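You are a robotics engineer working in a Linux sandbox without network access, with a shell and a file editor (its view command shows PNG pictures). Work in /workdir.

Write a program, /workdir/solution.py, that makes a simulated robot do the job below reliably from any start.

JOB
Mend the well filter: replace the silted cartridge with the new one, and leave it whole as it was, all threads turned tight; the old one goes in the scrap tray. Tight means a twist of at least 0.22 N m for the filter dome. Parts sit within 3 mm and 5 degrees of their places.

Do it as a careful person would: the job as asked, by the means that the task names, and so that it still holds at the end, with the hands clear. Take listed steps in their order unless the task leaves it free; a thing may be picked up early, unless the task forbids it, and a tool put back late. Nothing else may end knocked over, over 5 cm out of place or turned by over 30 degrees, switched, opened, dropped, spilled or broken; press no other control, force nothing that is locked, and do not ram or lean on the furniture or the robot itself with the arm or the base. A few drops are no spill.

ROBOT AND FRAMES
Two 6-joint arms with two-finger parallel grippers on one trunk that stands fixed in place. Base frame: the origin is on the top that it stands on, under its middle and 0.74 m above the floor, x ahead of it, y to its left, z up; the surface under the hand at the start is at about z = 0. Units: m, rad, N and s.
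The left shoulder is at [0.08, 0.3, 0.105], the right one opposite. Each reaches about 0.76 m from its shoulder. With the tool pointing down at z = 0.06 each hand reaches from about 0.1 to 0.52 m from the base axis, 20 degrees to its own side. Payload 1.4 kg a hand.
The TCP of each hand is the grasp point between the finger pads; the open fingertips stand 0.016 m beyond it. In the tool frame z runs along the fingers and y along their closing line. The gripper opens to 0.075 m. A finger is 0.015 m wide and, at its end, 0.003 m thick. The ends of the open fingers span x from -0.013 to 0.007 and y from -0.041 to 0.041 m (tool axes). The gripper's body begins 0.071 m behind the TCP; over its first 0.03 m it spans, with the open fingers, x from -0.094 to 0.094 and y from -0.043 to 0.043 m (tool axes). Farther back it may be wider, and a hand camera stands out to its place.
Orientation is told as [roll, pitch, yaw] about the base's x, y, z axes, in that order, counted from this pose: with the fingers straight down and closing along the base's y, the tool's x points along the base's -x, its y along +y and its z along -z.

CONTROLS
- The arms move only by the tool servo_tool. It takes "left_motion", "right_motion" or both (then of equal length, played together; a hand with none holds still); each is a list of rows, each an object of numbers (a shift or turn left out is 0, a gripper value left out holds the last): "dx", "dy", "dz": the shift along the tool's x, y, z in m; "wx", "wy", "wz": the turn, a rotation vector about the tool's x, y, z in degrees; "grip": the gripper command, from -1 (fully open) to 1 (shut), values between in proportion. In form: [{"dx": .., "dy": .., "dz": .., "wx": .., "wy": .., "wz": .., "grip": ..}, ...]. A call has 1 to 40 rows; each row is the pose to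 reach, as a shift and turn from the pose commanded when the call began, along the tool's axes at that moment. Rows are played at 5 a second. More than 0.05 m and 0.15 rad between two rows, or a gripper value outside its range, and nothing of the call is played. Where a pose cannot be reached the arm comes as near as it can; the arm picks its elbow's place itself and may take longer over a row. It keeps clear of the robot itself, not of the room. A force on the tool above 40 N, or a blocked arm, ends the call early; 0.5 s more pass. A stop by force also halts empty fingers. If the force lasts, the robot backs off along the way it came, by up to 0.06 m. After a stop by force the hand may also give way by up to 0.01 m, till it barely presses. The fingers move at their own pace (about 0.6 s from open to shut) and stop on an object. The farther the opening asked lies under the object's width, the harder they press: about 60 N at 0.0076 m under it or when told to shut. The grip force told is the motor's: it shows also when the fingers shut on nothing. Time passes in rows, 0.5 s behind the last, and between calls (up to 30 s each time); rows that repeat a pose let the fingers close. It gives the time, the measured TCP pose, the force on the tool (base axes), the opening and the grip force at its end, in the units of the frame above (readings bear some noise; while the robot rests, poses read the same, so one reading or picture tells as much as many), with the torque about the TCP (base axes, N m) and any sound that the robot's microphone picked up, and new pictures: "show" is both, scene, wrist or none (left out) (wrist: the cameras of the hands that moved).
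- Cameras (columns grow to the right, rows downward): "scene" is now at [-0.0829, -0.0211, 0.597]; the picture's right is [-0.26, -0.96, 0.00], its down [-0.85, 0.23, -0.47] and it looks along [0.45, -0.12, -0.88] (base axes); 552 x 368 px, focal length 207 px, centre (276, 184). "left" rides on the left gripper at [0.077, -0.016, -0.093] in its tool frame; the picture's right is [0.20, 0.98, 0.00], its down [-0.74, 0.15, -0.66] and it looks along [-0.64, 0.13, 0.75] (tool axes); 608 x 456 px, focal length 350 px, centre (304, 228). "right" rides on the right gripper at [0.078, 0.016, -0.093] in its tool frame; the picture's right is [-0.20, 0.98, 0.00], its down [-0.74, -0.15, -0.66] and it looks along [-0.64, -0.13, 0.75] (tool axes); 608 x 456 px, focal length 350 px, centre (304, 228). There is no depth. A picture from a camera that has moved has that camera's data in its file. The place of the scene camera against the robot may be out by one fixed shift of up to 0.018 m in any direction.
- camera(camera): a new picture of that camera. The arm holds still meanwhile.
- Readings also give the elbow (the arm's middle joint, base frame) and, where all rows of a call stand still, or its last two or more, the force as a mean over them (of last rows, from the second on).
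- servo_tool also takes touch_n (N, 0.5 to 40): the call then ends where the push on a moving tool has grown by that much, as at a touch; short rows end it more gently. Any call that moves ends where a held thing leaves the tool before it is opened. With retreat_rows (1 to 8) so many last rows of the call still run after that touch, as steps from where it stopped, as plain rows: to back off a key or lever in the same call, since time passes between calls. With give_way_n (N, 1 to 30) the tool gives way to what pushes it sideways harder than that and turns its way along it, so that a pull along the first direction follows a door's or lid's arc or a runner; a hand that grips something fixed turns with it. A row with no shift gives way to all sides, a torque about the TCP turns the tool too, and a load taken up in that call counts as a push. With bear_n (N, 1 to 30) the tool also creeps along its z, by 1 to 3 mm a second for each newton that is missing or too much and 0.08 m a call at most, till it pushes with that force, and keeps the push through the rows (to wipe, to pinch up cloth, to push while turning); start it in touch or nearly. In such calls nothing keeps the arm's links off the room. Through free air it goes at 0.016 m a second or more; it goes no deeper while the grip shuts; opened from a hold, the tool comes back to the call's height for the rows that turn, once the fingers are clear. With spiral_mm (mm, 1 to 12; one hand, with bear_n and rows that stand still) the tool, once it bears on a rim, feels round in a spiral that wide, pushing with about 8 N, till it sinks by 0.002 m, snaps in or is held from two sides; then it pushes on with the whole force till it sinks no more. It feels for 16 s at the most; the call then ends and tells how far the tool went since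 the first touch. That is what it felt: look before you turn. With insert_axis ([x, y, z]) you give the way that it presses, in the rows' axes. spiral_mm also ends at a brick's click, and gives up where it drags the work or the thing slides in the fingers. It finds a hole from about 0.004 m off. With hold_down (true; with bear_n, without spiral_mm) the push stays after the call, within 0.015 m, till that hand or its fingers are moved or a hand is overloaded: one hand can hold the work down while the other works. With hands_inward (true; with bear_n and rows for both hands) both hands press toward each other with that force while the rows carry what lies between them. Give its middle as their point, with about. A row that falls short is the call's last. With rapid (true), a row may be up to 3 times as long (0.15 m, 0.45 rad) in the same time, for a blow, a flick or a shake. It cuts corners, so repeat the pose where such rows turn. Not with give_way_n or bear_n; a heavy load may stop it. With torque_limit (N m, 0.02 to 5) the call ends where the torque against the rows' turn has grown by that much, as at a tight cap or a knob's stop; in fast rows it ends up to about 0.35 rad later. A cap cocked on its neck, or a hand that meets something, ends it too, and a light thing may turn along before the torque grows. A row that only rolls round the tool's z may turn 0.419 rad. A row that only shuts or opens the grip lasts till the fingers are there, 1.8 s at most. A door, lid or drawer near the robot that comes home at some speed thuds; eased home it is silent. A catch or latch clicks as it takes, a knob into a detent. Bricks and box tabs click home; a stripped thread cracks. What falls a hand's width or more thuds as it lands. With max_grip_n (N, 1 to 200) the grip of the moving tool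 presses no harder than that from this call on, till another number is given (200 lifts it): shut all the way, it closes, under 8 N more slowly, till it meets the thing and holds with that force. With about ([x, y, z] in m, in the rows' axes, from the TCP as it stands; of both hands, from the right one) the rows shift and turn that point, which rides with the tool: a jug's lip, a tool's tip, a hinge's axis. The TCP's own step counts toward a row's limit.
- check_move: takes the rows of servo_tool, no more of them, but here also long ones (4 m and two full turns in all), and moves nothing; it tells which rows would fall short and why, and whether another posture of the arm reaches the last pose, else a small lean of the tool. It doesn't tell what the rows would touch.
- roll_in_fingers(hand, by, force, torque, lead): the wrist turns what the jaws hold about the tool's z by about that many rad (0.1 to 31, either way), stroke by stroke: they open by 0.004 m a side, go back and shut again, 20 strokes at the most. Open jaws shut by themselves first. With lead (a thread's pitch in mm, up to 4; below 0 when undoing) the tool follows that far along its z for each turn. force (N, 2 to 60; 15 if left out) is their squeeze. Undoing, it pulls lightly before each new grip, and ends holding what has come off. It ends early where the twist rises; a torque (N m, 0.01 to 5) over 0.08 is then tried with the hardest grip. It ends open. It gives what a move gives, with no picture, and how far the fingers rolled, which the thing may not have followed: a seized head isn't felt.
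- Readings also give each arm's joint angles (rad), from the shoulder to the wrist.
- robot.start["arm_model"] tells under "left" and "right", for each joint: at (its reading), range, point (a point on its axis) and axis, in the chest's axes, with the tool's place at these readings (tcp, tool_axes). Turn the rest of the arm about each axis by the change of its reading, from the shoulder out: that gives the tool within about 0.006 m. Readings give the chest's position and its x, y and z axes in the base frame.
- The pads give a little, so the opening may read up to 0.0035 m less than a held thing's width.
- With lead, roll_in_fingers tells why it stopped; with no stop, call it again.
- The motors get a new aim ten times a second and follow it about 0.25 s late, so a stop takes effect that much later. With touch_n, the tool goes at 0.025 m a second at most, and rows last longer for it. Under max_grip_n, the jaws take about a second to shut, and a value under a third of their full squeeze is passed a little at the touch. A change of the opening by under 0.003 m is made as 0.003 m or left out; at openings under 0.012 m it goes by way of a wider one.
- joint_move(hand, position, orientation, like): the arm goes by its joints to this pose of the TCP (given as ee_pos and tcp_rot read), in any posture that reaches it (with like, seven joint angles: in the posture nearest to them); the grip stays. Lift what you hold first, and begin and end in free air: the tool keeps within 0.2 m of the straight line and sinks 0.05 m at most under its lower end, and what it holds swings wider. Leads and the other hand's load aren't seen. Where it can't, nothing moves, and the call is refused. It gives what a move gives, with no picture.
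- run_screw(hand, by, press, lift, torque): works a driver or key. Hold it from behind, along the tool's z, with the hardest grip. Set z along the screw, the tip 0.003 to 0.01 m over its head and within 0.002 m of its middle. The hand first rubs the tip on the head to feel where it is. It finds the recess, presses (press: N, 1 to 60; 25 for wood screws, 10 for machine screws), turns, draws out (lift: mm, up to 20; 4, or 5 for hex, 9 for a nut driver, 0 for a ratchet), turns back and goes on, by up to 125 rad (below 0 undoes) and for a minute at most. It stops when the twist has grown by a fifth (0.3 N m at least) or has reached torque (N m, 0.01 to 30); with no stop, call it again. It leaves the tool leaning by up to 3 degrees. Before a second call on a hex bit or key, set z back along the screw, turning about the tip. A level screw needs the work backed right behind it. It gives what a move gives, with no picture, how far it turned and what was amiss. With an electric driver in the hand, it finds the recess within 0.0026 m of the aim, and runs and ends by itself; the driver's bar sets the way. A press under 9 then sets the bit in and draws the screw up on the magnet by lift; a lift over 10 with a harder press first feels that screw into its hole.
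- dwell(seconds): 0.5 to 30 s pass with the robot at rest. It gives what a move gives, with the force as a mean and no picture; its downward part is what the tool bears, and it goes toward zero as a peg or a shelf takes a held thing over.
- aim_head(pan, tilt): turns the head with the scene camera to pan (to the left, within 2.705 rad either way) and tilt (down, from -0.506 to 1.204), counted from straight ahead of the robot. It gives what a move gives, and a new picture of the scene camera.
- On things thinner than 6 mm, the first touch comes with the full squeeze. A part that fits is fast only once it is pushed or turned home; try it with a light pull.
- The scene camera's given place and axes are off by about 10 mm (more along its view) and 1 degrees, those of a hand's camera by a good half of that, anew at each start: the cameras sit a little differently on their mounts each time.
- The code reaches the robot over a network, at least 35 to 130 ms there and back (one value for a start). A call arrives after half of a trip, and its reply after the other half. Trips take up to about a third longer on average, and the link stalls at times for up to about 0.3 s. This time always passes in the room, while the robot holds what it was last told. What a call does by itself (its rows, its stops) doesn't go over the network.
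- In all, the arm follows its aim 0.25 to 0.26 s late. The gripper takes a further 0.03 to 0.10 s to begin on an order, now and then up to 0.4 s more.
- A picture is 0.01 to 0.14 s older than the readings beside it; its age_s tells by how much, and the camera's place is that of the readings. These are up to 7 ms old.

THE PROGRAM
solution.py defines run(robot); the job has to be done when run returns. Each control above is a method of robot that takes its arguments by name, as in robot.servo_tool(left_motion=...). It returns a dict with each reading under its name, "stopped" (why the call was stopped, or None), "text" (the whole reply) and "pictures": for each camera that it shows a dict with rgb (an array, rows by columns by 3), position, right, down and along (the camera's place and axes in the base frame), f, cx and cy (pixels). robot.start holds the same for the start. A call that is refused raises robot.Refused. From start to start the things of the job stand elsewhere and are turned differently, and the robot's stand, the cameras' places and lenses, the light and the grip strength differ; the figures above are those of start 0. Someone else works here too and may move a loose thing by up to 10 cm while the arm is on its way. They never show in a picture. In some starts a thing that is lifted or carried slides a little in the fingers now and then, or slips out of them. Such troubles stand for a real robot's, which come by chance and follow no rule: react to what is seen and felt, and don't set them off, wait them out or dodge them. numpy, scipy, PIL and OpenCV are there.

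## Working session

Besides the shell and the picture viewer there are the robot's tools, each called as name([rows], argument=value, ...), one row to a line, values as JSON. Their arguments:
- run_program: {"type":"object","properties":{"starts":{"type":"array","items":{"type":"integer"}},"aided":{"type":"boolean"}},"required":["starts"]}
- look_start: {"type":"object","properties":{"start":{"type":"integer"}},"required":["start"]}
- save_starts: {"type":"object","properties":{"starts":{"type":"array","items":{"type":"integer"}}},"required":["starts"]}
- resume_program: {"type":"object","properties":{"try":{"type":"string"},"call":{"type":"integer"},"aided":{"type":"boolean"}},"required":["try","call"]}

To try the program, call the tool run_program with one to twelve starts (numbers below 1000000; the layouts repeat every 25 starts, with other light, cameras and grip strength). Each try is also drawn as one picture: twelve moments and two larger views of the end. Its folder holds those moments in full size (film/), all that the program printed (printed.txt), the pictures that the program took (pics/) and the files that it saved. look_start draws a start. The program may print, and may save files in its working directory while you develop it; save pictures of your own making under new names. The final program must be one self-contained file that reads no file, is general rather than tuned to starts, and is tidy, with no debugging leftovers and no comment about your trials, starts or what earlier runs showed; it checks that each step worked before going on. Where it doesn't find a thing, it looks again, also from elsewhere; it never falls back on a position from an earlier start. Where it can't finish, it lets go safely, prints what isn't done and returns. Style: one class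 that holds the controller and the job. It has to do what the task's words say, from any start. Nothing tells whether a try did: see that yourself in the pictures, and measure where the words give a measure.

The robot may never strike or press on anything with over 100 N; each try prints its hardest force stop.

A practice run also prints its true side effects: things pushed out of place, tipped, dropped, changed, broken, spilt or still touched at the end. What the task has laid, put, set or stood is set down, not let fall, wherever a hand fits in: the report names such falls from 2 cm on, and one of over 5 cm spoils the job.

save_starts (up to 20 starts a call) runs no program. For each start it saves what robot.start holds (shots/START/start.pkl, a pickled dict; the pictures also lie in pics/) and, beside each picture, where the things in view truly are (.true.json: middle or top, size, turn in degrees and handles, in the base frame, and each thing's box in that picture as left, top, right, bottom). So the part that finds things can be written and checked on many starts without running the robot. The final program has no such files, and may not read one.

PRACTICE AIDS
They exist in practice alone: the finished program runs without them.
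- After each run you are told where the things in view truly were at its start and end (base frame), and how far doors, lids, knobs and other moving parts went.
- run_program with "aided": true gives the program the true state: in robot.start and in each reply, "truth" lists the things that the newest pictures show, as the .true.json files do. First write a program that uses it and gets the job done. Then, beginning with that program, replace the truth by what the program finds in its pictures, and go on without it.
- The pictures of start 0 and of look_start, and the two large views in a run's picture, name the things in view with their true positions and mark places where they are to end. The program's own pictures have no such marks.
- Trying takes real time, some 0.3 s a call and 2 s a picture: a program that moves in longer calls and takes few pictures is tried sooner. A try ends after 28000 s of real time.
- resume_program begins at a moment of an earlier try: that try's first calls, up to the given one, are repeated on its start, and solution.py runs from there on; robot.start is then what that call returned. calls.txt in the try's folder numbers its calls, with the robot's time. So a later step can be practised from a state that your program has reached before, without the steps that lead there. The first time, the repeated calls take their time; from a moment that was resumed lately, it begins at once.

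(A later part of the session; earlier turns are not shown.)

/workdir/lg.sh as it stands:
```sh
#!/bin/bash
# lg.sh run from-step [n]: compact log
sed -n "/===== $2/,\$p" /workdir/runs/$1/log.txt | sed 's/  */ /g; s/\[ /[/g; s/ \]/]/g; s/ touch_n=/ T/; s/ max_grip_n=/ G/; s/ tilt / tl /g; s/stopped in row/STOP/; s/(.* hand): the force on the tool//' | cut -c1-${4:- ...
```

```bash
cd /workdir && cat src/b_vision.py src/c_motion.py
```

```text
    # ------------------------------------------------------------ pictures

    def develop(self, picture, arm=None):
        """A picture with its material maps, judged against the colour of the bench."""
        rgb = cv2.GaussianBlur(picture["rgb"].astype(np.float32), (0, 0), 0.7)
        red, green, blue = np.moveaxis(np.log(rgb + 8), -1, 0)
        cool, tint = blue - red, green - 0.6 * red - 0.4 * blue
        bench = (cool > -1.1) & (cool < -0.38)
        cool, tint, light = (c - np.median(c[bench]) for c in (cool, tint, green))
        blue, red = ramp(cool, 0.75, 1.1), ramp(-tint, 0.2, 0.35)
        steel = ramp(cool, 0.12, 0.36) * (1 - blue)
        dark = ramp(cool - 0.35 * light, 0.18, 0.48) * ramp(-light, 0.1, 0.45) * (1 - blue)
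        brown = ramp(-cv2.GaussianBlur(tint, (0, 0), 1), 0.025, 0.07) * (1 - red) * (1 - steel)
        maps = blue, steel * (1 - dark), steel, dark, red, brown, 0 * red
        given = framed(picture["position"], [picture[axis] for axis in ("right", "down", "along")])
        shot = Record(rgb=rgb, maps=np.array(maps), light=light, cool=cool, arm=arm, given=given, f=picture["f"],
                      centre=np.array([picture["cx"], picture["cy"]]) - 0.5)
        shot.open = self.unhidden(shot)
        return shot

    def camera(self, shot, errors=None):
        if shot.arm is None:
            return shot.given
        errors = shot.arm.errors if errors is None else errors
        return self.tool(shot.arm, errors=errors) @ shot.arm.mount @ pose(errors[15:18], errors[18:21])

    @staticmethod
    def pixels(shot, points):
        return points[..., :2] / np.maximum(points[..., 2:], 1e-3) * shot.f + shot.centre

    @staticmethod
    def sample(image, pixels, *layer):
        where = np.broadcast_arrays(*layer, pixels[..., 1], pixels[..., 0])
        return map_coordinates(image, where, order=1, mode="nearest")

    def unhidden(self, shot):
        """The pixels of a picture that the robot doesn't cover."""
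        mask = np.zeros(shot.rgb.shape[:2], np.uint8)
        mask[2:-2, 2:-2] = 1
        view = np.linalg.inv(self.camera(shot))
        if shot.arm:
            mask[-50:] = 0
            for finger in self.fingers(shot.arm):
                corners = self.pixels(shot, apply(view @ self.tool(shot.arm) @ finger, SHAPES["finger"].corners))
                for part in (corners[:8], corners[8:]):
                    cv2.fillConvexPoly(mask, cv2.convexHull(part.round().astype(np.int32)), 0)
        balls = np.vstack([POLE] + [np.c_[self.spheres(arm, arm.q)] for arm in self.arms if arm is not shot.arm])
        for centre, radius in zip(apply(view, balls[:, :3]), balls[:, 3]):
            if centre[2] > 0.05:
                size = (radius + 6 * MM) * shot.f * norm(centre) / centre[2] ** 2
                cv2.circle(mask, self.pixels(shot, centre).round().astype(int), int(min(size, 200)), 0, -1)
        return mask

    def project(self, shot, form, places):
        """A shape's edge samples at poses in the camera's frame: points, pixels and outward normals."""
        eyes = -np.einsum("kji,kj->ki", places[:, :3, :3], places[:, :3, 3])
        points, tangents, outwards = outline(form, eyes)
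        seen = apply(places, points)
        pixels = self.pixels(shot, seen)
        along, out = (self.pixels(shot, apply(places, points + 1e-4 * d)) - pixels for d in (tangents, outwards))
        normals = along[..., ::-1] * [1, -1] / (norm(along)[..., None] + 1e-12)
        return seen, pixels, normals * np.sign((normals * out).sum(-1, keepdims=True))

    def contrast(self, shot, name, places, reach=4 * MM):
        """For each pose, how well a thing's materials end at its edges in a picture."""
        form, view, scores = SHAPES[name], np.linalg.inv(self.camera(shot)), []
        for batch in np.array_split(places, len(places) // 1000 + 1):
            seen, pixels, normals = self.project(shot, form, view @ batch)
            step = normals * np.maximum(reach * shot.f / np.maximum(seen[..., 2:], 0.05), 1.5)
            inside, outside = (self.sample(shot.maps, pixels + side * step, form.material) for side in (-1, 1))
            valid = (self.sample(shot.open, pixels) > 0) & (seen[..., 2] > 0.03) & (form.material != SHADE)
            expected = np.maximum(valid.sum(1), 0.6 * (form.material != SHADE).sum())
            scores.append(((inside - outside) * valid).sum(1) / expected)
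        return np.concatenate(scores)

    def search(self, shot, name, centre, extent, yaws=None):
        """The best upright pose of a thing round a point, from coarse to fine, and its score."""
        form = SHAPES[name]
        step, turn = form.stride, form.stride / form.radius
        yaws = yaws or np.arange(0, form.period + 1e-6, turn)
        rows = grid(span(extent, step), span(extent, step), [0], yaws) + np.r_[centre, 0]
        rows = rows[self.plausible(shot, name, rows[:, :3])]
        if not len(rows):
            return pose(centre), 0
        offsets = grid([-1, 0, 1], [-1, 0, 1], [0], [-1, 0, 1] if form.period else [0])
        for keep in (30, 12, 6, 1):
            scores = self.contrast(shot, name, standing(rows), max(step, 4 * MM))
            best = rows[np.argsort(-scores)[:keep]]
            step, turn = step / 2, turn / 2
            rows = np.unique((best[:, None] + offsets * [step, step, 0, turn]).reshape(-1, 4).round(6), axis=0)
        return standing(best)[0], scores.max()

    def plausible(self, shot, name, points):
        """Which of the points are in the picture, within the arms' range and not taken by another thing."""
        seen = apply(np.linalg.inv(self.camera(shot)), points + SHAPES[name].corners.mean(0))
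        free = (seen[:, 2] > 0.04) & (abs(self.pixels(shot, seen) - shot.centre) < shot.centre).all(1)
        free &= np.min([norm(points - arm.points[0]) for arm in self.arms], 0) < 0.6 + SHAPES[name].radius
        if points[0, 2] < 0.01:
            for other in {"filter", "leaflet"} & set(self.things) - {name}:
                free &= distance(SHAPES[other], apply(np.linalg.inv(self.where(other)), points)) > 5 * MM
        return free

    def rib_turn(self, shot):
        """How far the dome's rib is seen turned from its recorded pose."""
        form, turns = SHAPES["dome"], span(np.pi / 2, 1.5 * DEG)
        places = np.linalg.inv(self.camera(shot)) @ self.where("dome") @ standing(grid([0], [0], [0], turns))
        _, pixels, normals = (values[:, form.material == SHADE] for values in self.project(shot, form, places))
        inside, outside = (self.sample(shot.light, pixels + side * normals) for side in (-1.5, 1.5))
        blue = self.sample(shot.maps[BLUE], pixels - 2 * normals) * self.sample(shot.open, pixels)
        return turns[(abs(inside - outside).clip(max=0.25) * blue).sum(1).argmax()]

    def bare(self, shot, point, radius=0.055):
        """Whether a picture shows nothing but the bench round a point."""
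        offsets = grid(span(radius, 0.005), span(radius, 0.005), [0])
        seen = apply(np.linalg.inv(self.camera(shot)), point + offsets[norm(offsets) < radius])
        pixels = self.pixels(shot, seen)
        covered = self.sample(shot.maps[[BLUE, STEEL, DARK, RED]].max(0), pixels) > 0.5
        return (covered | (self.sample(shot.open, pixels) == 0)).mean() < 0.08

    def edge_shifts(self, shot, pixels, normals, material, reach, sharp):
        """How far along its normal each edge is seen, and how clearly its material ends there."""
        steps = span(reach.max() + 2, 0.5)
        lines = pixels[:, None] + steps[:, None] * normals[:, None]
        profile = self.sample(shot.maps, lines, material[:, None])
        drop = profile[:, :-6] - profile[:, 6:]
        strength, least = drop, 0.3
        if sharp:
            colours = np.stack([self.sample(shot.rgb[..., k], lines) for k in range(3)], -1)
            strength, least = norm(colours[:, 2:-4] - colours[:, 4:-2]), 6
        before, middle, after = strength[:, :-2], strength[:, 1:-1], strength[:, 2:]
        nearness = (steps[4:-4] / reach[:, None]) ** 2
        merit = np.where((middle > before) & (middle >= after) & (middle > least) & (nearness <= 1),
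                         middle * np.exp(-nearness), 0)
        best = np.arange(len(pixels)), merit.argmax(1)
        bend = (before - 2 * middle + after)[best] - 1e-9
        shifts = steps[4:-4][best[1]] + np.clip(0.25 * (before - after)[best] / bend, -0.25, 0.25)
        return shifts, merit[best] > 0, drop[:, len(steps) // 2 - 3].clip(0)

    # ------------------------------------------------------------ where things are

    def note(self, name, place, on=None):
        """Records a thing's pose: on the bench, in the "hand", or on another thing."""
        self.things[name] = Record(place=place, on=on)

    def where(self, name, tool=None, nudges=None):
        thing, pivot = self.things[name], pose(SHAPES[name].grip)
        place = thing.place
        if nudges and name in nudges:
            place = place @ pivot @ nudges[name] @ np.linalg.inv(pivot)
        if thing.on == "hand":
            return (self.tool() if tool is None else tool) @ place
        return self.where(thing.on, tool, nudges) @ place if thing.on else place

    def fit(self, shot, spreads, least=0.3):
        """Fits outlines to a hand's picture, which refines the arm's errors and the things' poses.

        spreads gives six standard deviations for each thing to be fitted. Nothing is changed
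        unless the first of them is clearly seen.
        """
        arm, size = shot.arm, len(ARM_SPREAD)
        prior = np.r_[arm.errors, np.zeros(6 * len(spreads))]
        cov = block_diag(arm.cov, np.diag(np.concatenate(list(spreads.values())) ** 2))

        def nudges(state):
            return {name: pose(*row) for name, row in zip(spreads, state[size:].reshape(-1, 2, 3))}

        def bodies(state):
            tool, moved = self.tool(arm, errors=state[:size]), nudges(state)
            places = [self.where(name, tool, moved) for name in self.things]
            places += [tool @ moved.get("finger", np.eye(4)) @ finger for finger in self.fingers(arm)]
            return np.linalg.inv(self.camera(shot, state[:size])) @ places

        names = [*self.things, "finger", "finger"]
        rates = np.array([bodies(prior + step) for step in 1e-5 * np.eye(len(prior))]) @ np.linalg.inv(bodies(prior))
        rates = np.concatenate([rates[..., :3, 3], rates[..., [2, 0, 1], [1, 2, 0]]], -1) / 1e-5
        state, information, clarity = prior, np.linalg.inv(cov), {}
        for narrowing in (1, 0.7, 0.5, 0.3, 0.15, 0.05, 0, 0, 0):
            places, terms = bodies(state), []
            for k, name in enumerate(names):
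                if name not in spreads:
                    continue
                seen, pixels, normals = (a[0] for a in self.project(shot, SHAPES[name], places[k:k + 1]))
                visible = self.in_sight(shot, seen, pixels, zip(names, places))
                seen, pixels, normals, material = (a[visible] for a in (seen, pixels, normals, SHAPES[name].material))
                clarity[name] = 0
                if len(seen) < 10:
                    continue
                gradient = np.c_[normals * shot.f, -((pixels - shot.centre) * normals).sum(1)] / seen[:, 2:]
                rows = np.c_[gradient, np.cross(seen, gradient)] @ rates[:, k].T
                reach = np.clip(2.5 * narrowing * np.sqrt((rows @ cov * rows).sum(1)), 2.5, 25)
                shifts, found, drop = self.edge_shifts(shot, pixels, normals, material, reach, narrowing == 0)
                clarity[name] = drop.sum() / max((material != SHADE).sum(), 25)
                terms.append(np.c_[rows, shifts + rows @ (state - prior), reach][found])
            if not terms:
                return False
            terms = np.vstack(terms)
            rows, shifts, reach = terms[:, :-2], terms[:, -2], terms[:, -1]
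            for scale in (1, 0.4, 0.2):
                misfit = (shifts - rows @ (state - prior)) / (scale * reach)
                weighted = rows.T / (1 + misfit ** 2) / (0.6 * reach) ** 2
                posterior = np.linalg.inv(information + weighted @ rows)
                state = prior + posterior @ weighted @ shifts
        self.clarity = clarity
        if clarity[next(iter(spreads))] < least:
            return False
        arm.errors, arm.cov = state[:size], posterior[:size, :size]
        for name, nudge in nudges(state).items():
            if name in self.things and name != "filter":
                pivot = pose(SHAPES[name].grip)
                self.things[name].place = self.things[name].place @ pivot @ nudge @ np.linalg.inv(pivot)
        return True

    def in_sight(self, shot, seen, pixels, bodies):
        """Which points, given in the camera's frame, are in the picture with nothing in front."""
        height, width = shot.open.shape
        visible = (seen[:, 2] > 0.02) & (pixels > 3).all(1) & (pixels < [width - 4, height - 55]).all(1)
        for name, place in bodies:
            back = np.linalg.inv(place)
            visible[visible] = ~blocks(SHAPES[name], back[:3, 3], apply(back, seen[visible]))
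        return visible

    # ------------------------------------------------------------ moving

    def call(self, control, **arguments):
        self.take_readings(getattr(self.robot, control)(**arguments))
        return self.reply

    def play(self, targets, grip=None, **options):
        """Takes the motors through joint targets and tells whether nothing stopped them.

        The aim keeps its lead over the motors and takes up the friction of each joint that reverses.
        """
        arm = self.arm
        aims, lead = [arm.aim], arm.aim - arm.q - FRICTION * arm.sense
        for before, q in zip([arm.q, *targets], targets):
            arm.sense = np.where(abs(q - before) > 0.08 * DEG, np.sign(q - before), arm.sense)
            aim = np.clip(q + lead + FRICTION * arm.sense, *(arm.limits + [[0.015], [-0.015]]))
            shift, turn = gap(self.chain(arm, aims[-1])[0], self.chain(arm, aim)[0])
            aims += list(np.linspace(aims[-1], aim, int(max(norm(shift) / 0.042, norm(turn) / 0.135)) + 2)[1:])
        for first in range(0, len(aims) - 1, 40):
            start, *places = (self.chain(arm, aim)[0] for aim in aims[first:first + 41])
            steps = (gap(np.eye(4), np.linalg.inv(start) @ place) for place in places)
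            rows = [dict(zip(ROW, np.r_[shift, turn / DEG].tolist()), **({"grip": grip} if grip else {}))
                    for shift, turn in steps]
            reply = self.call("servo_tool", **{arm.side + "_motion": rows}, **options)
            if reply["stopped"] or "out of reach" in reply["text"]:
                arm.aim, arm.sense = arm.q, np.zeros(6)
                return False
            arm.aim = aims[first + len(rows)]
        return True

    def posture(self, arm, goal, q=None, lean=0.0, margin=0.04):
        """Joint angles within the limits for a pose, which may lean outward to be reached, or None."""
        axis = np.cross(direction(self.bearing(arm, goal[:3, 3])), UP)
        angle = 0.0
        while angle <= lean:
            found = self.solve(arm, turned(goal, axis * angle, goal[:3, 3]), q)
            excess = 0.1 if found is None else max((found - arm.limits[1]).max(), (arm.limits[0] - found).max()) + margin
            if excess <= 0:
                return found
            angle += max(0.4 * excess, 0.3 * DEG)
        return None

    def postures(self, places, lean):
        """Joint angles for one pose after another, or None if any is out of reach."""
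        found = [self.arm.q]
        for place in places:
            found.append(self.posture(self.arm, place, found[-1], lean))
            if found[-1] is None:
                return None
        return found[1:]

    def follow(self, places, lean=12 * DEG, **options):
        targets = self.postures(places, lean)
        if targets is None:
            raise RuntimeError("a pose is out of the arm's reach")
        return self.play(targets, **options)

    def glide(self, goal, step=0.02, **options):
        return self.follow(between(self.tool(), goal, step), **options)

    def slide(self, goal, stage=0.015, **options):
        """Goes straight and slowly to a pose in stages, each of which makes up for what the last one missed."""
        return all(self.glide(place, 3 * MM, **options) for place in between(self.tool(), goal, stage))

    def settle(self, goal, point=(0, 0, 0), tolerance=0.8 * MM):
        """Goes to a pose and makes one point of the tool frame exact, by the big joints, which stick least."""
        arm = self.arm
        self.glide(goal, 4 * MM)
        for _ in range(4):
            here, there = (apply(place, np.array([point]))[0] for place in (self.tool(), goal))
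            if not tolerance < norm(there - here) < 8 * MM:
                break
            _, points, axes = self.chain(arm, arm.q)
            step = np.linalg.solve(np.cross(axes[:3], here - points[:3]).T, there - here)
            self.play([arm.q + np.r_[step, 0, 0, 0]])

    def squeeze(self, force):
        """Shuts the fingers with this force, or opens them wide for 0."""
        if force:
            self.play([self.arm.q] * 4, grip=1, max_grip_n=force)
        else:
            self.play([self.arm.q] * 2, grip=-1)

    # ------------------------------------------------------------ keeping clear

    @staticmethod
    def bearing(arm, point):
        return np.arctan2(*(point - arm.points[0])[1::-1])

    def carried(self):
        return [name for name in self.things if self.root(name) == "hand"]

    def root(self, name):
        """What a thing rests on in the end: the "hand", or the lowest thing of its stack."""
        while name != "hand" and self.things[name].on:
            name = self.things[name].on
        return name

    def clearance(self, arm, q, ignore=()):
        """The least gap between an arm at these joint angles, with what it holds, and all else."""
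        centres, radii = (values[1:] for values in self.spheres(arm, q))
        own = len(centres) - len(HAND) - 2 * len(FINGER)
        for name in self.carried():
            corners = apply(self.where(name, self.tool(arm, q)), SHAPES[name].corners)
            centres, radii = np.vstack([centres, corners]), np.r_[radii, np.zeros(len(corners))]
        gaps = [(centres[:, 2] - radii).min() + 15 * MM]
        for name in self.things:
            if self.root(name) not in ("hand", *ignore):
                local = apply(np.linalg.inv(self.where(name)), centres)
                gaps.append((distance(SHAPES[name], local) - radii).min() - DOUBT.get(name, 0))
        for other in self.arms:
            first = own if other is arm else 0
            balls, sizes = (values[:2] if other is arm else values for values in self.spheres(other, other.q))
            balls, sizes = np.vstack([balls, other.points[0], POLE[:, :3]]), np.r_[sizes, 0.05, POLE[:, 3]]
            gaps.append((norm(centres[first:, None] - balls) - radii[first:, None] - sizes).min() - 8 * MM)
        return min(gaps)

    def route(self, goal, height, dip):
        """Poses up, round the arm's stand at a height, and down; dip draws the middle toward the stand."""
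        ends, foot = (self.tool(), goal), self.arm.points[0] * [1, 1, 0]
        tops = [raised(end, height - end[2, 3]) for end in ends]
        bearings = [self.bearing(self.arm, end[:3, 3]) for end in ends]
        first, last = (np.linalg.inv(upright(foot, bearing)) @ top for bearing, top in zip(bearings, tops))
        sweep, radius = wrap(bearings[1] - bearings[0]), max(first[0, 3], last[0, 3])
        count = int(max(abs(sweep) * max(radius / 0.025, 9), dip / 0.008, len(between(first, last, 0.025)))) + 1
        across = []
        for share in np.linspace(0, 1, count + 1)[1:]:
            place = blend(first, last, share)
            place[0, 3] = max(place[0, 3] - dip * np.sin(np.pi * share), min(place[0, 3], 0.15))
            across.append(upright(foot, bearings[0] + sweep * share) @ place)
        return between(ends[0], tops[0], 0.02), across, between(tops[1], goal, 0.02)

    def travel(self, goal):
        """Goes to a pose by the lowest way that is clear; tells whether there is one."""
        floor, best = max(self.tool()[2, 3], goal[2, 3]), (5 * MM, None)
        for rise, dip in grid([0, 0.02, 0.04, 0.07, 0.1, 0.14], [0, 0.06, 0.13]):
            up, across, down = self.route(goal, floor + rise, dip)
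            targets = self.postures(up + across + down, 25 * DEG)
            if targets is not None:
                room = min(self.clearance(self.arm, q) for q in targets[len(up) - 1:len(up + across)])
                best = max(best, (room - 0.05 * rise, targets), key=lambda entry: entry[0])
                if room > 18 * MM:
                    break
        if best[1] is None:
            return False
        return self.play(best[1] + best[1][-1:])

    def go(self, goal):
        if not (self.travel(goal) or self.travel(goal)):
            raise RuntimeError("there is no clear way for the arm")

    @staticmethod
    def hovering(arm, heading=0.0, radius=0.29, height=0.21, tilt=17 * DEG):
        """A pose well above the bench; as it stands, the arm's place of rest."""
        return hand_pose(arm.points[0] * [1, 1, 0] + radius * direction(heading) + height * UP, heading, tilt)

    def use(self, arm):
        """Makes an arm the working one, and lets the other rest."""
        if arm is not self.arm:
            self.go(self.hovering(self.arm))
            self.arm = arm

    def approach(self, arm, name, place, tilt, headings=None):
        """The merit and the heading of the best way to hold a thing that stands at a place."""
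        point = apply(place, SHAPES[name].grip[None])[0]
        bearing, rise = self.bearing(arm, point), self.headroom(name, place)
        ignore = [self.root(name)] if self.root(name) != "filter" else []
        ignore += [other for other in ("filter", "tray") if self.stands_in(other, place)]
        best = -np.inf, None
        for heading in bearing + SWINGS if headings is None else headings:
            cost = 6 * MM * abs(wrap(heading - bearing)) + 12 * MM * abs(tilt - 10 * DEG)
            if 20 * MM - cost < best[0]:
                continue
            low = self.posture(arm, hand_pose(point, heading, tilt), arm.zero, margin=0.1)
            high = None if low is None else self.posture(arm, hand_pose(point + rise * UP, heading, tilt), low, 0, 0.08)
            if high is not None:
                room = min(20 * MM, *(self.clearance(arm, q, ignore) for q in (low, high)))
                if room > 2 * MM and room - cost > best[0]:
                    best = room - cost, heading
        return best

    def stands_in(self, name, place):
        local = apply(np.linalg.inv(self.where(name)), place[None, :3, 3])
        return distance(SHAPES[name], local)[0] < 1 * MM

    def headroom(self, name, place):
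        """How far a thing has to rise from a place to be free of what is round it."""
        top = CLEAR_HEIGHT[name] if self.stands_in("filter", place) else 0.035 if self.stands_in("tray", place) else 0.012
        return top + 12 * MM - place[2, 3]

    def plan(self, name, target):
        """The arm, the hand's tilt and its heading for taking a thing from where it is to a target."""
        place, options = self.where(name), []
        for arm in self.arms:
            ribs = None
            if name == "dome":
                bearing = self.bearing(arm, place[:3, 3])
                ribs = [bearing + wrap(yaw_of(place) - bearing, np.pi)]
            for tilt in TILTS:
                merit, heading = self.approach(arm, name, place, tilt, ribs)
                if heading is not None:
                    merit += self.approach(arm, name, target, tilt)[0] - 12 * MM * (arm is not self.arm)
                    options.append((merit, arm, tilt, heading))
        merit, *choice = max(options, key=lambda option: option[0], default=(-np.inf,))
        if merit == -np.inf:
            raise RuntimeError(f"no hand can take the {name} where it has to go")
        return choice
```

```bash
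cd /workdir && cat src/d_job.py; cat work/debug.py
```

```text
    # ------------------------------------------------------------ finding things

    def look(self):
        side = self.arm.side
        return self.develop(self.robot.camera(camera=side)["pictures"][side], self.arm)

    def overlook(self, pan=0.0):
        reply = self.call("aim_head", pan=float(self.gaze[0] + pan), tilt=float(self.gaze[1]))
        self.overviews.append(self.develop(reply["pictures"]["scene"]))
        return self.overviews[-1]

    def lookouts(self):
        """Pictures of the bench from one place after another."""
        yield self.overlook()
        if "filter" in self.things:
            toward = self.bearing(self.arm, self.pivot)
            for heading in (0, toward + 40 * DEG, toward - 40 * DEG, toward):
                if self.travel(self.hovering(self.arm, heading, 0.22)):
                    yield self.look()
                    yield self.overlook()
        for pan in (-0.6, 0.6):
            yield self.overlook(pan)

    def pick_out(self, shot, name, centre=(0.3, 0, 0), extent=0.8):
        """Searches a picture for a thing that stands on the bench, and records it if it is clearly there."""
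        place, score = self.search(shot, name, centre, extent)
        if score > CLEARLY[name]:
            self.note(name, place)
        return score > CLEARLY[name]

    def find(self, *names):
        for shot in self.lookouts():
            names = [name for name in names if not self.pick_out(shot, name)]
            if not names:
                return
        raise RuntimeError(f"the {names[0]} is nowhere to be seen")

    def find_filter(self):
        for shot in self.lookouts():
            if "leaflet" not in self.things:
                self.pick_out(shot, "leaflet")
            dome, top = self.search(shot, "dome", (0.3, 0, SEATS["dome"]), 0.7)
            place, score = self.search(shot, "filter", dome[:3, 3] * [1, 1, 0], 0.02)
            if min(top, score) > CLEARLY["filter"]:
                self.pivot = place[:3, 3]
                self.note("filter", place)
                return self.note("dome", pose(SEATS["dome"] * UP), "filter")
        raise RuntimeError("the filter is nowhere to be seen")

    def calibrate(self):
        """Learns the working arm's errors from pictures of the filter and of its own fingers."""
        arm, good = self.arm, 0
        for swing, tilt, back, height in VIEWS:
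            heading = self.bearing(arm, self.pivot) + swing * DEG
            if not self.travel(hand_pose(self.pivot + height * UP - back * direction(heading), heading, tilt * DEG)):
                continue
            shot = self.look()
            if not good:
                self.fit(shot, {"finger": FIXED})
                place, score = self.search(shot, "filter", self.pivot, 0.08, [yaw_of(self.where("filter"))])
                if score < 0.15:
                    continue
                arm.errors[9:12] -= place[:3, 3] - self.pivot
            good += self.fit(shot, {"filter": FIXED, **{name: SEATED for name in self.stack("filter")}})
        arm.calibrated = True
        if good < 3:
            raise RuntimeError("the hand's camera doesn't make out the filter")

    def stack(self, name):
        """The things that rest on a thing."""
        above = [other for other, thing in self.things.items() if thing.on == name]
        return above + [upper for other in above for upper in self.stack(other)]

    def measure(self, shot, name, spread):
        """Fits a thing, what rests on it and the filter; tells whether the thing is clearly seen."""
        spreads = {name: spread, **{other: SEATED for other in self.stack(name)}}
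        return self.fit(shot, {**spreads, "filter": FIXED}, 0.15 if name == "screen" else 0.3)

    def spot(self, name):
        """Measures with the hand's camera where a thing stands; tells whether it is there."""
        shot, thing = self.look(), self.things[name]
        if thing.on is None and not self.pick_out(shot, name, thing.place[:3, 3] * [1, 1, 0], 0.15):
            return False
        if not self.measure(shot, name, LOOSE if thing.on is None else SEATED):
            return False
        if name == "dome":
            self.things[name].place = self.things[name].place @ pose(turn=self.rib_turn(shot) * UP)
            self.measure(shot, name, TURNING)
        return True

    def parking(self, name):
        """A bare place near the filter for a part that has come off."""
        spots = apply(self.where("filter"), grid(span(0.36, 0.03), span(0.15, 0.03), [0]))
        room = np.min([distance(SHAPES[other], apply(np.linalg.inv(self.where(other)), spots + 0.01 * UP))
                       - (0.03 if other != "filter" else 0) for other in self.things
                       if self.things[other].on is None and other != name], 0)
        radii = norm((spots - self.arm.points[0])[:, :2])
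        merits = room.clip(max=0.085) - 0.12 * norm(spots - self.pivot) - 0.2 * abs(radii - 0.27)
        for index in np.argsort(-merits):
            place = upright(spots[index])
            if (room[index] > 0.05 and radii[index] > 0.17 and norm(spots[index]) > 0.13
                    and any(self.bare(shot, spots[index]) for shot in self.overviews)
                    and self.approach(self.arm, name, place, 20 * DEG)[0] > 8 * MM):
                return place
        raise RuntimeError(f"there is no room to set the {name} down")

    # ------------------------------------------------------------ taking and setting down

    def standoff(self, name, place, heading, tilt, back):
        """A pose of the hand above and behind a thing's place, from which its camera sees that place."""
        point = apply(place, SHAPES[name].grip[None])[0] - back * direction(heading)
        return hand_pose(point + (0.045 if name == "dome" else 0.06) * UP, heading, tilt)

    def holds(self, name):
        return abs(self.arm.width - WIDTHS[name]) < 4 * MM

    def grasp(self, name, goal):
        """Lowers the open hand round a thing and shuts it; tells whether the thing is held."""
        if self.slide(goal, 0.02, touch_n=12) or norm(gap(self.tool(), goal)[0]) < 5 * MM:
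            self.settle(goal, tolerance=1.2 * MM)
            self.squeeze(SQUEEZE[name])
            if self.holds(name):
                place = self.where(name)
                place = place @ pose(turn=(yaw_of(self.tool()) - yaw_of(place)) * UP)
                self.note(name, np.linalg.inv(self.tool()) @ place, "hand")
                return True
            self.squeeze(0)
        return False

    def take(self, name, target):
        """Grasps a thing in a way that suits its target, and lifts it clear."""
        for _ in range(6):
            arm, tilt, heading = self.plan(name, target)
            self.use(arm)
            if not arm.calibrated:
                self.calibrate()
            before = self.where(name)
            self.go(self.standoff(name, before, heading, tilt, 0.03))
            if not self.spot(name):
                if self.things[name].on is None:
                    self.find(name)
                continue
            place = self.where(name)
            turn = wrap(yaw_of(place) - heading, np.pi) if name == "dome" else 0
            if norm(gap(before, place)[0]) > 0.02 or abs(turn) > 15 * DEG:
                continue
            goal = hand_pose(apply(place, SHAPES[name].grip[None])[0], heading + turn, tilt)
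            self.glide(raised(goal, 0.04))
            if self.grasp(name, goal):
                self.measure(self.look(), name, HELD)
                self.slide(raised(self.tool(), self.headroom(name, place)), 0.012)
                return
            self.glide(raised(self.tool(), 0.04))
        raise RuntimeError(f"the {name} couldn't be grasped")

    def setting(self, name, target, heading):
        """The pose of the hand in which the held thing stands upright on a target."""
        return upright(target[:3, 3], heading) @ np.linalg.inv(self.things[name].place)

    def check_hold(self, name):
        """Measures how the thing sits in the fingers."""
        if not self.holds(name):
            raise RuntimeError(f"the {name} slipped out")
        if not self.measure(self.look(), name, HELD):
            raise RuntimeError(f"the {name} isn't seen in the hand")

    def bring(self, name, target):
        """Carries the held thing to just above a target and returns the hand's heading there."""
        self.check_hold(name)
        tilt = np.arcsin(self.things[name].place[0, 2])
        held = self.things.pop(name)
        self.note(name, target)
        heading = self.approach(self.arm, name, target, abs(tilt))[1]
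        self.things[name] = held
        if heading is None:
            raise RuntimeError(f"the {name} can't be brought to its place")
        self.go(raised(self.setting(name, target, heading), self.headroom(name, target)))
        self.check_hold(name)
        return heading

    def lower(self, name, target, heading):
        """Lowers the held thing on to a target; tells whether it came to rest there."""
        self.settle(raised(self.setting(name, target, heading), self.headroom(name, target) - 5 * MM),
                    self.things[name].place[:3, 3])
        self.slide(self.setting(name, target, heading), 0.012, touch_n=8)
        if self.height(name, target) < 4 * MM:
            self.slide(raised(self.tool(), -4 * MM), touch_n=6)
        return self.height(name, target) < 2.5 * MM

    def height(self, name, target):
        return self.where(name)[2, 3] - target[2, 3]

    def let_go(self, name, target, on=None):
        self.squeeze(0)
        place = upright(target[:3, 3], yaw_of(self.where(name)))
        self.note(name, np.linalg.inv(self.where(on)) @ place if on else place, on)

    def put(self, name, target, on=None):
        heading = self.bring(name, target)
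        for _ in range(4):
            if self.lower(name, target, heading):
                return self.let_go(name, target, on)
            self.slide(raised(self.tool(), self.headroom(name, target) - self.height(name, target)))
            self.check_hold(name)
        raise RuntimeError(f"the {name} doesn't go into its place")

    def move(self, name, target, on=None):
        """Moves a thing to a target and sees that it stands there."""
        self.take(name, target)
        self.put(name, target, on)
        self.slide(raised(self.tool(), 0.04), 0.02)
        self.glide(pose(0.02 * UP - 0.03 * direction(yaw_of(self.tool()))) @ self.tool())
        if not self.spot(name):
            raise RuntimeError(f"the {name} isn't where it was set down")

    def seat(self, name):
        return raised(self.where("filter"), SEATS[name])

    # ------------------------------------------------------------ the thread

    def rib_pose(self, heading, rise=0.0):
        return hand_pose(self.pivot + (self.where("dome")[2, 3] + SHAPES["dome"].grip[2] + rise) * UP, heading, 0)

    def grip_rib(self, sense):
        """Grips the dome's rib at the start of a stroke; returns the hand's heading."""
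        start = self.bearing(self.arm, self.pivot) - sense * 15 * DEG
        for _ in range(3):
            heading = start + wrap(yaw_of(self.where("dome")) - start, np.pi)
            now = start + wrap(yaw_of(self.tool()) - start)
            self.follow([self.rib_pose(h, 10 * MM) for h in np.linspace(now, heading, int(abs(heading - now) / 0.12) + 2)])
            if self.spot("dome"):
                heading += wrap(yaw_of(self.where("dome")) - heading, np.pi)
                self.settle(self.rib_pose(heading), tolerance=1.2 * MM)
                self.squeeze(SQUEEZE["dome"])
                if self.holds("dome"):
                    return heading
                self.squeeze(0)
        raise RuntimeError("the dome's rib couldn't be gripped")

    def twist(self, heading, angle, step=0.12, press=0.0, **options):
        """Turns the gripped dome along its thread; returns how far it went."""
        shares = np.linspace(0, angle, int(abs(angle) / step) + 2)[1:]
        self.follow([self.rib_pose(heading + share, share * LEAD - press) for share in shares], **options)
        angle = angle / 2 + wrap(yaw_of(self.tool()) - heading - angle / 2)
        dome = self.things["dome"]
        height = np.clip(dome.place[2, 3] + angle * LEAD, SEATS["dome"], THREAD_START)
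        dome.place = upright(height * UP, heading + angle - yaw_of(self.where("filter")))
        return angle

    def unscrew(self):
        bearing, undone = self.bearing(self.arm, self.pivot), 0.0
        self.go(self.rib_pose(bearing, 0.03))
        while undone < 2 * THREAD_ANGLE:
            heading = self.grip_rib(1)
            angle = bearing + np.pi / 2 - heading
            nearly = undone + bearing - heading > THREAD_ANGLE + 0.3
            undone += self.twist(heading, max(bearing - heading, 0.1) if nearly else angle)
            free = False
            if nearly:
                start = self.tool()
                self.glide(raised(start, 6 * MM), 2 * MM)
                free = self.tool()[2, 3] - start[2, 3] > 3.5 * MM
                self.glide(start, 2 * MM)
            self.squeeze(0)
            self.glide(raised(self.tool(), 10 * MM))
            if free:
                return
        raise RuntimeError("the dome doesn't come off its thread")

    def tighten(self):
        bearing, done = self.bearing(self.arm, self.pivot), 0.0
        self.glide(raised(self.tool(), 12 * MM))
        while done < 2 * THREAD_ANGLE:
            heading = self.grip_rib(-1)
            angle = self.twist(heading, bearing - np.pi / 2 - heading, press=1.5 * MM, torque_limit=0.25)
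            done -= angle
            tight = False
            if self.reply["stopped"]:
                for _ in range(12):
                    heading += angle
                    angle = self.twist(heading, -3 * DEG, 1 * DEG)
                    tight = self.reply[self.arm.side + "_moment"][2] > TIGHT
                    if tight:
                        break
            self.squeeze(0)
            self.glide(raised(self.tool(), 10 * MM))
            if tight:
                return
        raise RuntimeError("the dome doesn't get tight")

    # ------------------------------------------------------------ the job

    def survey(self):
        for self.arm in self.arms:
            self.glide(self.hovering(self.arm), lean=25 * DEG)
        self.find_filter()
        self.arm = min(self.arms, key=lambda arm: norm(arm.points[0] - self.pivot))
        self.calibrate()
        self.find("tray", "new cartridge")

    def remove_dome(self):
        self.move("dome", self.parking("dome"))

    def remove_screen(self):
        self.note("screen", pose(SEATS["screen"] * UP), "filter")
        self.note("bung", pose(SEATS["bung"] * UP), "screen")
        self.move("screen", self.parking("screen"))

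    def scrap_old_cartridge(self):
        self.note("old cartridge", pose(SEATS["old cartridge"] * UP), "filter")
        self.move("old cartridge", raised(self.where("tray"), 4 * MM), "tray")

    def fit_new_cartridge(self):
        self.move("new cartridge", self.seat("new cartridge"), "filter")

    def refit_screen(self):
        self.move("screen", self.seat("screen"), "filter")

    def refit_dome(self):
        target = raised(self.where("filter"), THREAD_START)
        self.take("dome", target)
        self.put("dome", target, "filter")

    def work(self):
        steps = [self.survey, self.unscrew, self.remove_dome, self.remove_screen, self.scrap_old_cartridge,
                 self.fit_new_cartridge, self.refit_screen, self.refit_dome, self.tighten]
        try:
            while steps:
                steps[0]()
                steps.pop(0)
        except (RuntimeError, self.robot.Refused) as trouble:
            print(f"Stopped because {trouble}. Not done:", ", ".join(step.__name__ for step in steps))
        self.travel(self.hovering(self.arm))


def run(robot):
    FilterService(robot).work()


# ======================================================== development hooks
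import pickle, time, traceback, os
np.set_printoptions(suppress=True, linewidth=200, precision=1)
_TN={'dome':('filter dome',.0485),'screen':('wire screen',.0305),'bung':('sealing bung',.017),'old cartridge':('silted cartridge',.035),'new cartridge':('new cartridge',.035),'tray':('scrap tray',.0175)}
_D=Record(n=0,truth={},T0=None,log=open('log.txt','w'),t0=time.time(),k=0,moves=[],looks={})
def _say(*a): print(_D.n,*a,file=_D.log,flush=True)
def _true(v,name):
    t=_D.truth.get(_TN.get(name,('',))[0])
    if not t or _D.T0 is None or 'filter' not in v.things: return None
    W=v.where('filter')@np.linalg.inv(_D.T0)
    return apply(W,np.array([t['centre']]))[0],t.get('tilt'),t['yaw']*DEG+yaw_of(W)
def _err(v,name):
    t=_true(v,name)
    if t is None or name not in v.things: return ''
    P=v.where(name); c=apply(P,np.array([[0,0,_TN[name][1]]]))[0]
    return f"err{(c-t[0])*1e3} tilt {np.degrees(np.arccos(min(1,P[2,2]))):.1f}/{t[1]}"+(f" dyaw {wrap(yaw_of(P)-t[2],np.pi)/DEG:.0f}" if name in('dome','tray') else '')
def _wrap(name,fn):
    old=getattr(FilterService,name); f=lambda self,*a,**k:fn(old,self,*a,**k); f.__name__=name; setattr(FilterService,name,f)
def _call(old,v,control,**k):
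    _D.n+=1; q0,aim0=v.arm.q,v.arm.aim; r=old(v,control,**k)
    for t in r.get('truth',[]):
        if 'centre' in t:
            o=_D.truth.get(t['name']); _D.truth[t['name']]=t
    if control=='servo_tool':
        _D.moves.append((v.arm.side,_D.n,q0,aim0,v.arm.q,k)); h=v.arm.side; T=v.tool(); held=v.carried()
        extra=[l for l in r['text'].split('\n') if not l.startswith(('clock','left_','right_','chest','head pan','left joints','right joints','stops so'))]
        tr=''.join(f" [{n[:4]} {(_true(v,n)[0]-v.pivot)*1e3} t{_true(v,n)[1]}]" for n in held if _true(v,n))
        _say(f"  t={r['clock']:.0f} {h[0]} n={len(k[h+'_motion'])}",*[f"{a}={b}" for a,b in k.items() if not a.endswith('motion')],(T[:3,3]-v.pivot)*1e3,f"yaw {yaw_of(T)/DEG:.0f} tilt {np.degrees(np.arccos(min(1,-T[2,2]))):.1f}",'F',np.round(r[h+'_ft_force']).astype(int),'Mz',r[h+'_moment'][2],'w',r[h+'_grip_width'],tr,*[e[:110] for e in extra if e.strip()])
    return r
_wrap('call',_call)
def _look(old,v):
    _D.n+=1; _D.looks[_D.n]=pickle.dumps(dict(arms=v.arms,side=v.arm.side,things=v.things,pivot=v.pivot,truth={n:_true(v,n) for n in _TN})); return old(v)
_wrap('look',_look)
def _fit(old,v,shot,spreads,*a,**k):
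    before={n:v.where(n) for n in spreads if n in v.things}; T=v.tool()
    ok=old(v,shot,spreads,*a,**k); name=next(iter(spreads))
    _say('  fit',ok,{n[:6]:round(float(c),2) for n,c in getattr(v,'clarity',{}).items()},'tool',gap(T,v.tool())[0]*1e3,'moved',(gap(before[name],v.where(name))[0]*1e3 if name in before else ''),_err(v,name))
    im=(255*(shot.rgb/255.)**0.8).astype(np.uint8); view=np.linalg.inv(v.camera(shot))
    B=[(n,view@v.where(n)) for n in v.things]+[('finger',view@v.tool(shot.arm)@f) for f in v.fingers(shot.arm)]
    for n,p in B:
        seen,px,_=[x[0] for x in v.project(shot,SHAPES[n],p[None])]
        for u in px[v.in_sight(shot,seen,px,B)]: cv2.circle(im,u.round().astype(int),1 if n==name else 0,(0,255,0) if ok else (255,0,255),-1)
    cv2.imwrite(f'fit{_D.n:04d}.jpg',im[...,::-1]); return ok
_wrap('fit',_fit)
def _search(old,v,shot,name,*a,**k):
    P,s=old(v,shot,name,*a,**k); _say('  search',name,'hand' if shot.arm else 'scene',round(float(s),2),(P[:3,3]-v.pivot)*1e3,round(yaw_of(P)/DEG)); return P,s
_wrap('search',_search)
def _fmt(x):
    if isinstance(x,np.ndarray) and x.shape==(4,4): return f"@{x[:3,3]*1e3}"
    if isinstance(x,Record): return getattr(x,'side','shot')
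    if isinstance(x,(float,np.floating)): return f"{x:.3f}"
    if isinstance(x,(list,tuple)): return '('+' '.join(map(_fmt,x))+')'
    return str(x)
def _trace(name,show_in=True):
    def fn(old,v,*a,**k):
        if show_in: _say(name.upper(),*map(_fmt,a),f"[{time.time()-_D.t0:.0f}s]")
        r=old(v,*a,**k)
        if r is not None and r is not True: _say(name,'->',_fmt(r))
        return r
    if hasattr(FilterService,name): _wrap(name,fn)
for _n in 'calibrate find take put bring lower grasp let_go recover stand_up'.split(): _trace(_n)
for _n in 'plan parking travel twist'.split(): _trace(_n,False)
def _measure(old,v,shot,name,spread):
    if spread is HELD and name in('screen','old cartridge'): _say('  skip',name,_err(v,name)); return True
    return old(v,shot,name,spread)
_wrap('measure',_measure)
def _step(name):
    def fn(old,v,*a,**k):
        d={k:x for k,x in vars(v).items() if k!='robot' and k not in _STEPS}; d['reply']={k:x for k,x in d['reply'].items() if k!='pictures'}
        pickle.dump((d,_D.n,_D.T0,_D.truth),open(f'state_{name}.pkl','wb')); _say('=====',name); return old(v,*a,**k)
    _wrap(name,fn)
_STEPS='survey unscrew remove_dome remove_screen scrap_old_cartridge fit_new_cartridge refit_screen refit_dome tighten'.split()
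for _n in _STEPS: _step(_n)
def run(robot):
    try:
        if 'RESUME' in globals():
            d,_D.n,_D.T0,_D.truth=pickle.load(open(f'/workdir/runs/{RESUME[0]}/state_{RESUME[1]}.pkl','rb'))
            v=FilterService.__new__(FilterService); vars(v).update(d); v.robot=robot
            for n in _STEPS[:_STEPS.index(RESUME[1])]: setattr(v,n,lambda:None)
        else:
            v=FilterService(robot)
            for t in robot.start.get('truth',[]):
                if 'centre' in t: _D.truth[t['name']]=t
            if 'filter dome' in _D.truth: t=_D.truth['filter dome']; _D.T0=upright([*t['centre'][:2],0],t['yaw']*DEG)
        v.work()
    except Exception:
        _say(traceback.format_exc()); print(traceback.format_exc()[-700:])
    pickle.dump(_D.looks,open('looks.pkl','wb')); pickle.dump(_D.moves,open('moves.pkl','wb'))
    print('calls',_D.n,'real',round(time.time()-_D.t0))
```

```bash
cd /workdir && ls runs/017_start15 | head -30; ls runs/017_start15/pics | wc -l; ./lg.sh 017_start15 refit_screen 70 200; nproc; free -g
```

```text
calls.txt
film
film.png
fit0005.jpg
fit0007.jpg
fit0009.jpg
fit0011.jpg
fit0013.jpg
fit0015.jpg
fit0017.jpg
fit0021.jpg
fit0029.jpg
fit0037.jpg
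fit0045.jpg
fit0056.jpg
fit0067.jpg
fit0075.jpg
fit0085.jpg
fit0097.jpg
fit0104.jpg
fit0112.jpg
fit0114.jpg
fit0125.jpg
fit0127.jpg
fit0155.jpg
fit0157.jpg
fit0186.jpg
fit0188.jpg
fit0196.jpg
fit0200.jpg
96
217 ===== refit_screen
217 TAKE screen @[376.5 315.8 40.] [461s]
217 plan -> (left 0.279 -0.057)
218 t=353 l n=12 [137.4 -43.4 113.6] yaw -4 tl 16.4 F [1 0 3] Mz 0.05 w 0.075 
219 search screen hand 0.91 [167.8 -42.3 0.] 0
219 fit True {'filter': 0.27, 'bung': 0.71, 'screen': 0.5} tool [-0.8 0.1 0.5] moved [0.3 -1.1 -0.] err[-0.3 -0.1 -0.5] tl 0.0/0
220 t=354 l n=2 [164.4 -43.1 82.1] yaw -3 tl 16.2 F [10 -1 2] Mz 0.03 w 0.075 
220 GRASP screen @[544.6 272.3 50.] [468s]
221 t=356 l n=6 T12 [170. -43.4 72.1] yaw -3 tl 17.7 F [3 0 3] Mz 0.05 w 0.075 
222 t=358 l n=8 T12 [168.5 -45. 48.9] yaw -4 tl 16.4 F [0 1 2] Mz 0.0 w 0.075 
223 t=359 l n=1 [170.5 -43. 50.5] yaw -3 tl 16.3 F [-12 0 -2] Mz -0.09 w 0.075 
224 t=360 l n=1 [165.2 -43.1 47.1] yaw -2 tl 15.1 F [-3 0 -3] Mz -0.05 w 0.075 
225 t=361 l n=1 [167.2 -43.5 49.5] yaw -2 tl 15.4 F [-1 1 -2] Mz -0.06 w 0.075 
226 t=363 l n=4 G50 [168.2 -43.1 51.] yaw -2 tl 15.8 F [1 0 0] Mz -0.06 w 0.0558 
227 skip screen err[-1.3 0.9 -1.5] tl 0.0/0
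228 t=364 l n=3 [169.7 -42.9 58.5] yaw -2 tl 16.1 F [-9 1 -4] Mz -0.02 w 0.0558 [bung [170.4 -44.4 75.] t1] [scre [170.4 -44.4 40.] t1]
229 t=365 l n=3 [168.2 -43.2 64.] yaw -2 tl 15.7 F [1 0 -4] Mz -0.08 w 0.0558 [bung [168.4 -44.3 79.] t0] [scre [167.4 -44.3 44.] t0]
230 t=367 l n=4 [167.1 -42.7 75.3] yaw -2 tl 15.4 F [4 -1 -1] Mz -0.05 w 0.0558 [bung [175.4 -45.4 108.] t4] [scre [177.4 -44.5 72.] t4]
230 PUT screen @[376.5 315.8 40.] filter [486s]
230 BRING screen @[376.5 315.8 40.] [486s]
231 skip screen err[-10.5 1.4 -17.2] tl 0.3/4
232 t=372 l n=16 [1. 1. 160.4] yaw 3 tl 17.6 F [-6 0 -4] Mz 0.07 w 0.0544 [bung [-15. 0.2 167.] t47] [scre [12. -0.2 144.] t47]
233 skip screen err[-10.4 0.7 -4.1] tl 1.9/47
233 bring -> 0.050
233 LOWER screen @[376.5 315.8 40.] 0.050 [499s]
234 t=373 l n=2 [-2.1 1.3 157.3] yaw 2 tl 14.7 F [-7 1 -4] Mz 0.03 w 0.0544 [bung [-14. 2.2 169.] t45] [scre [12. 2.8 145.] t45]
235 t=374 l n=1 [-2. 0.1 154.7] yaw 2 tl 13.9 F [-7 0 -4] Mz 0.03 w 0.0544 [bung [-14. 1.2 166.] t44] [scre [12. 0.8 142.] t44]
236 t=375 l n=1 [1.1 0.1 155.5] yaw 2 tl 14.2 F [-7 0 -4] Mz 0.08 w 0.0544 [bung [-11. 1.2 167.] t44] [scre [15. 0.8 143.] t44]
237 t=376 l n=1 [1.8 -1.6 155.9] yaw 1 tl 14.3 F [-4 1 -3] Mz 0.02 w 0.0544 [bung [-10. -0.9 167.] t45] [scre [16. -0.2 143.] t45]
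238 t=377 l n=1 [2. -0.1 156.5] yaw 1 tl 14.4 F [-3 -1 -3] Mz 0.07 w 0.0544 [bung [-10. -0.9 168.] t45] [scre [16. -0.2 144.] t45]
239 t=378 l n=4 T8 [2.6 -0.2 151.1] yaw 1 tl 14.9 F [-6 0 -3] Mz 0.02 w 0.0544 [bung [-10. 0.1 163.] t45] [scre [17. -0.2 139.] t45] STOP 4  changed by as much as was asked; the commanded pose now li
239 lower -> False
240 t=379 l n=4 [0.8 -1.2 161.6] yaw 1 tl 14.5 F [-8 -1 -5] Mz -0.02 w 0.0544 [bung [-11. 0.2 173.] t45] [scre [15. -0.2 149.] t45]
241 skip screen err[-14.7 -1. -7.8] tl 1.6/45
241 LOWER screen @[376.5 315.8 40.] 0.050 [512s]
242 t=380 l n=2 [-0.7 0.9 155.1] yaw 3 tl 15.1 F [7 -1 3] Mz -0.05 w 0.0544 [bung [-13. 0.2 166.] t45] [scre [13. 0.8 142.] t45]
243 t=381 l n=1 [1.5 -0.8 155.8] yaw 3 tl 15.9 F [8 0 3] Mz -0.03 w 0.0544 [bung [-11. 0.2 167.] t46] [scre [16. 0.8 143.] t46]
244 t=382 l n=1 [1.4 1.5 155.8] yaw 3 tl 15.9 F [7 -1 3] Mz 0.01 w 0.0544 [bung [-11. 1.2 167.] t46] [scre [16. 1.8 143.] t46]
245 t=383 l n=1 [-1. -0. 155.6] yaw 3 tl 15.8 F [7 0 3] Mz -0.08 w 0.0544 [bung [-13. 1.2 167.] t46] [scre [13. 1.8 143.] t46]
246 t=384 l n=1 [0.8 0.6 157.5] yaw 3 tl 16.2 F [-7 0 -4] Mz -0.03 w 0.0544 [bung [-12. 1.2 169.] t46] [scre [15. 1.8 145.] t46]
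247 t=385 l n=4 T8 [-1.5 1.1 151.1] yaw 3 tl 15.9 F [-6 -1 -4] Mz 0.0 w 0.0544 [bung [-14. 1.2 163.] t46] [scre [13. 1.8 139.] t46] STOP 4  changed by as much as was asked; the commanded pose now li
247 lower -> False
248 t=387 l n=4 [-3.4 0.4 161.5] yaw 3 tl 15.6 F [-7 0 -4] Mz 0.0 w 0.0544 [bung [-16. 1.2 173.] t46] [scre [11. 1.8 149.] t46]
249 skip screen err[-14.5 -1.8 -8.] tl 0.2/46
249 LOWER screen @[376.5 315.8 40.] 0.050 [529s]
250 t=388 l n=2 [-1.4 0.9 155.4] yaw 3 tl 15.1 F [2 0 2] Mz 0.08 w 0.0544 [bung [-14. 1.2 167.] t45] [scre [13. 1.8 143.] t45]
251 t=388 l n=1 [2.6 1. 156.6] yaw 3 tl 15.5 F [-7 -1 -4] Mz 0.04 w 0.0544 [bung [-10. 1.1 168.] t46] [scre [17. 1.8 144.] t46]
252 t=389 l n=1 [-0.1 0.5 154.3] yaw 3 tl 15.1 F [7 0 3] Mz 0.06 w 0.0544 [bung [-12. 1.2 165.] t45] [scre [14. 1.8 142.] t45]
253 t=390 l n=1 [0.5 0.1 155.9] yaw 3 tl 15.5 F [0 0 -3] Mz 0.05 w 0.0544 [bung [-12. 1.2 167.] t46] [scre [15. 1.8 143.] t46]
254 t=392 l n=4 T8 [1.3 -0.5 151.1] yaw 2 tl 15.9 F [-6 1 -5] Mz 0.0 w 0.0544 [bung [-11. 0.2 162.] t46] [scre [15. 0.8 139.] t46] STOP 4  changed by as much as was asked; the commanded pose now li
254 lower -> False
255 t=393 l n=4 [2.9 0.1 161.3] yaw 3 tl 16.4 F [-7 0 -6] Mz 0.03 w 0.0544 [bung [-10. 1.1 173.] t47] [scre [17. 0.8 149.] t47]
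256 skip screen err[-13.9 -0.9 -8.2] tl 0.6/47
256 LOWER screen @[376.5 315.8 40.] 0.050 [540s]
257 t=394 l n=2 [-1.9 0.1 154.2] yaw 3 tl 15.4 F [7 0 3] Mz -0.05 w 0.0544 [bung [-14. 0.2 165.] t46] [scre [12. 0.8 142.] t46]
258 t=395 l n=1 [-0.1 -0.6 156.1] yaw 3 tl 15.9 F [0 0 -4] Mz -0.01 w 0.0544 [bung [-12. 0.2 167.] t46] [scre [14. 0.8 143.] t46]
259 t=396 l n=1 [0.1 0.9 156.4] yaw 3 tl 16.0 F [2 -1 -2] Mz -0.03 w 0.0544 [bung [-12. 0.2 167.] t46] [scre [14. 0.8 144.] t46]
260 t=397 l n=4 T8 [1.2 1.7 151.4] yaw 3 tl 16.3 F [-7 1 -5] Mz -0.03 w 0.0544 [bung [-11. 1.2 163.] t47] [scre [15. 1.8 139.] t47] STOP 4  changed by as much as was asked; the commanded pose now li
260 lower -> False
261 t=398 l n=4 [-1.2 0.5 160.2] yaw 3 tl 15.8 F [-6 0 -4] Mz -0.02 w 0.0544 [bung [-14. 1.2 172.] t46] [scre [13. 1.8 148.] t46]
262 skip screen err[-14.2 -1.6 -8.3] tl 0.2/46
263 t=401 l n=8 [-25.5 -13.6 208.8] yaw 0 tl 16.7 F [6 1 4] Mz 0.01 w 0.0544 [bung [-37.2 -11.5 220.] t47] [scre [-11.2 -12.8 197.] t47]
2
               total        used        free      shared  buff/cache   available
Mem:               3           0           3           0           0           3
Swap:              0           0           0
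```

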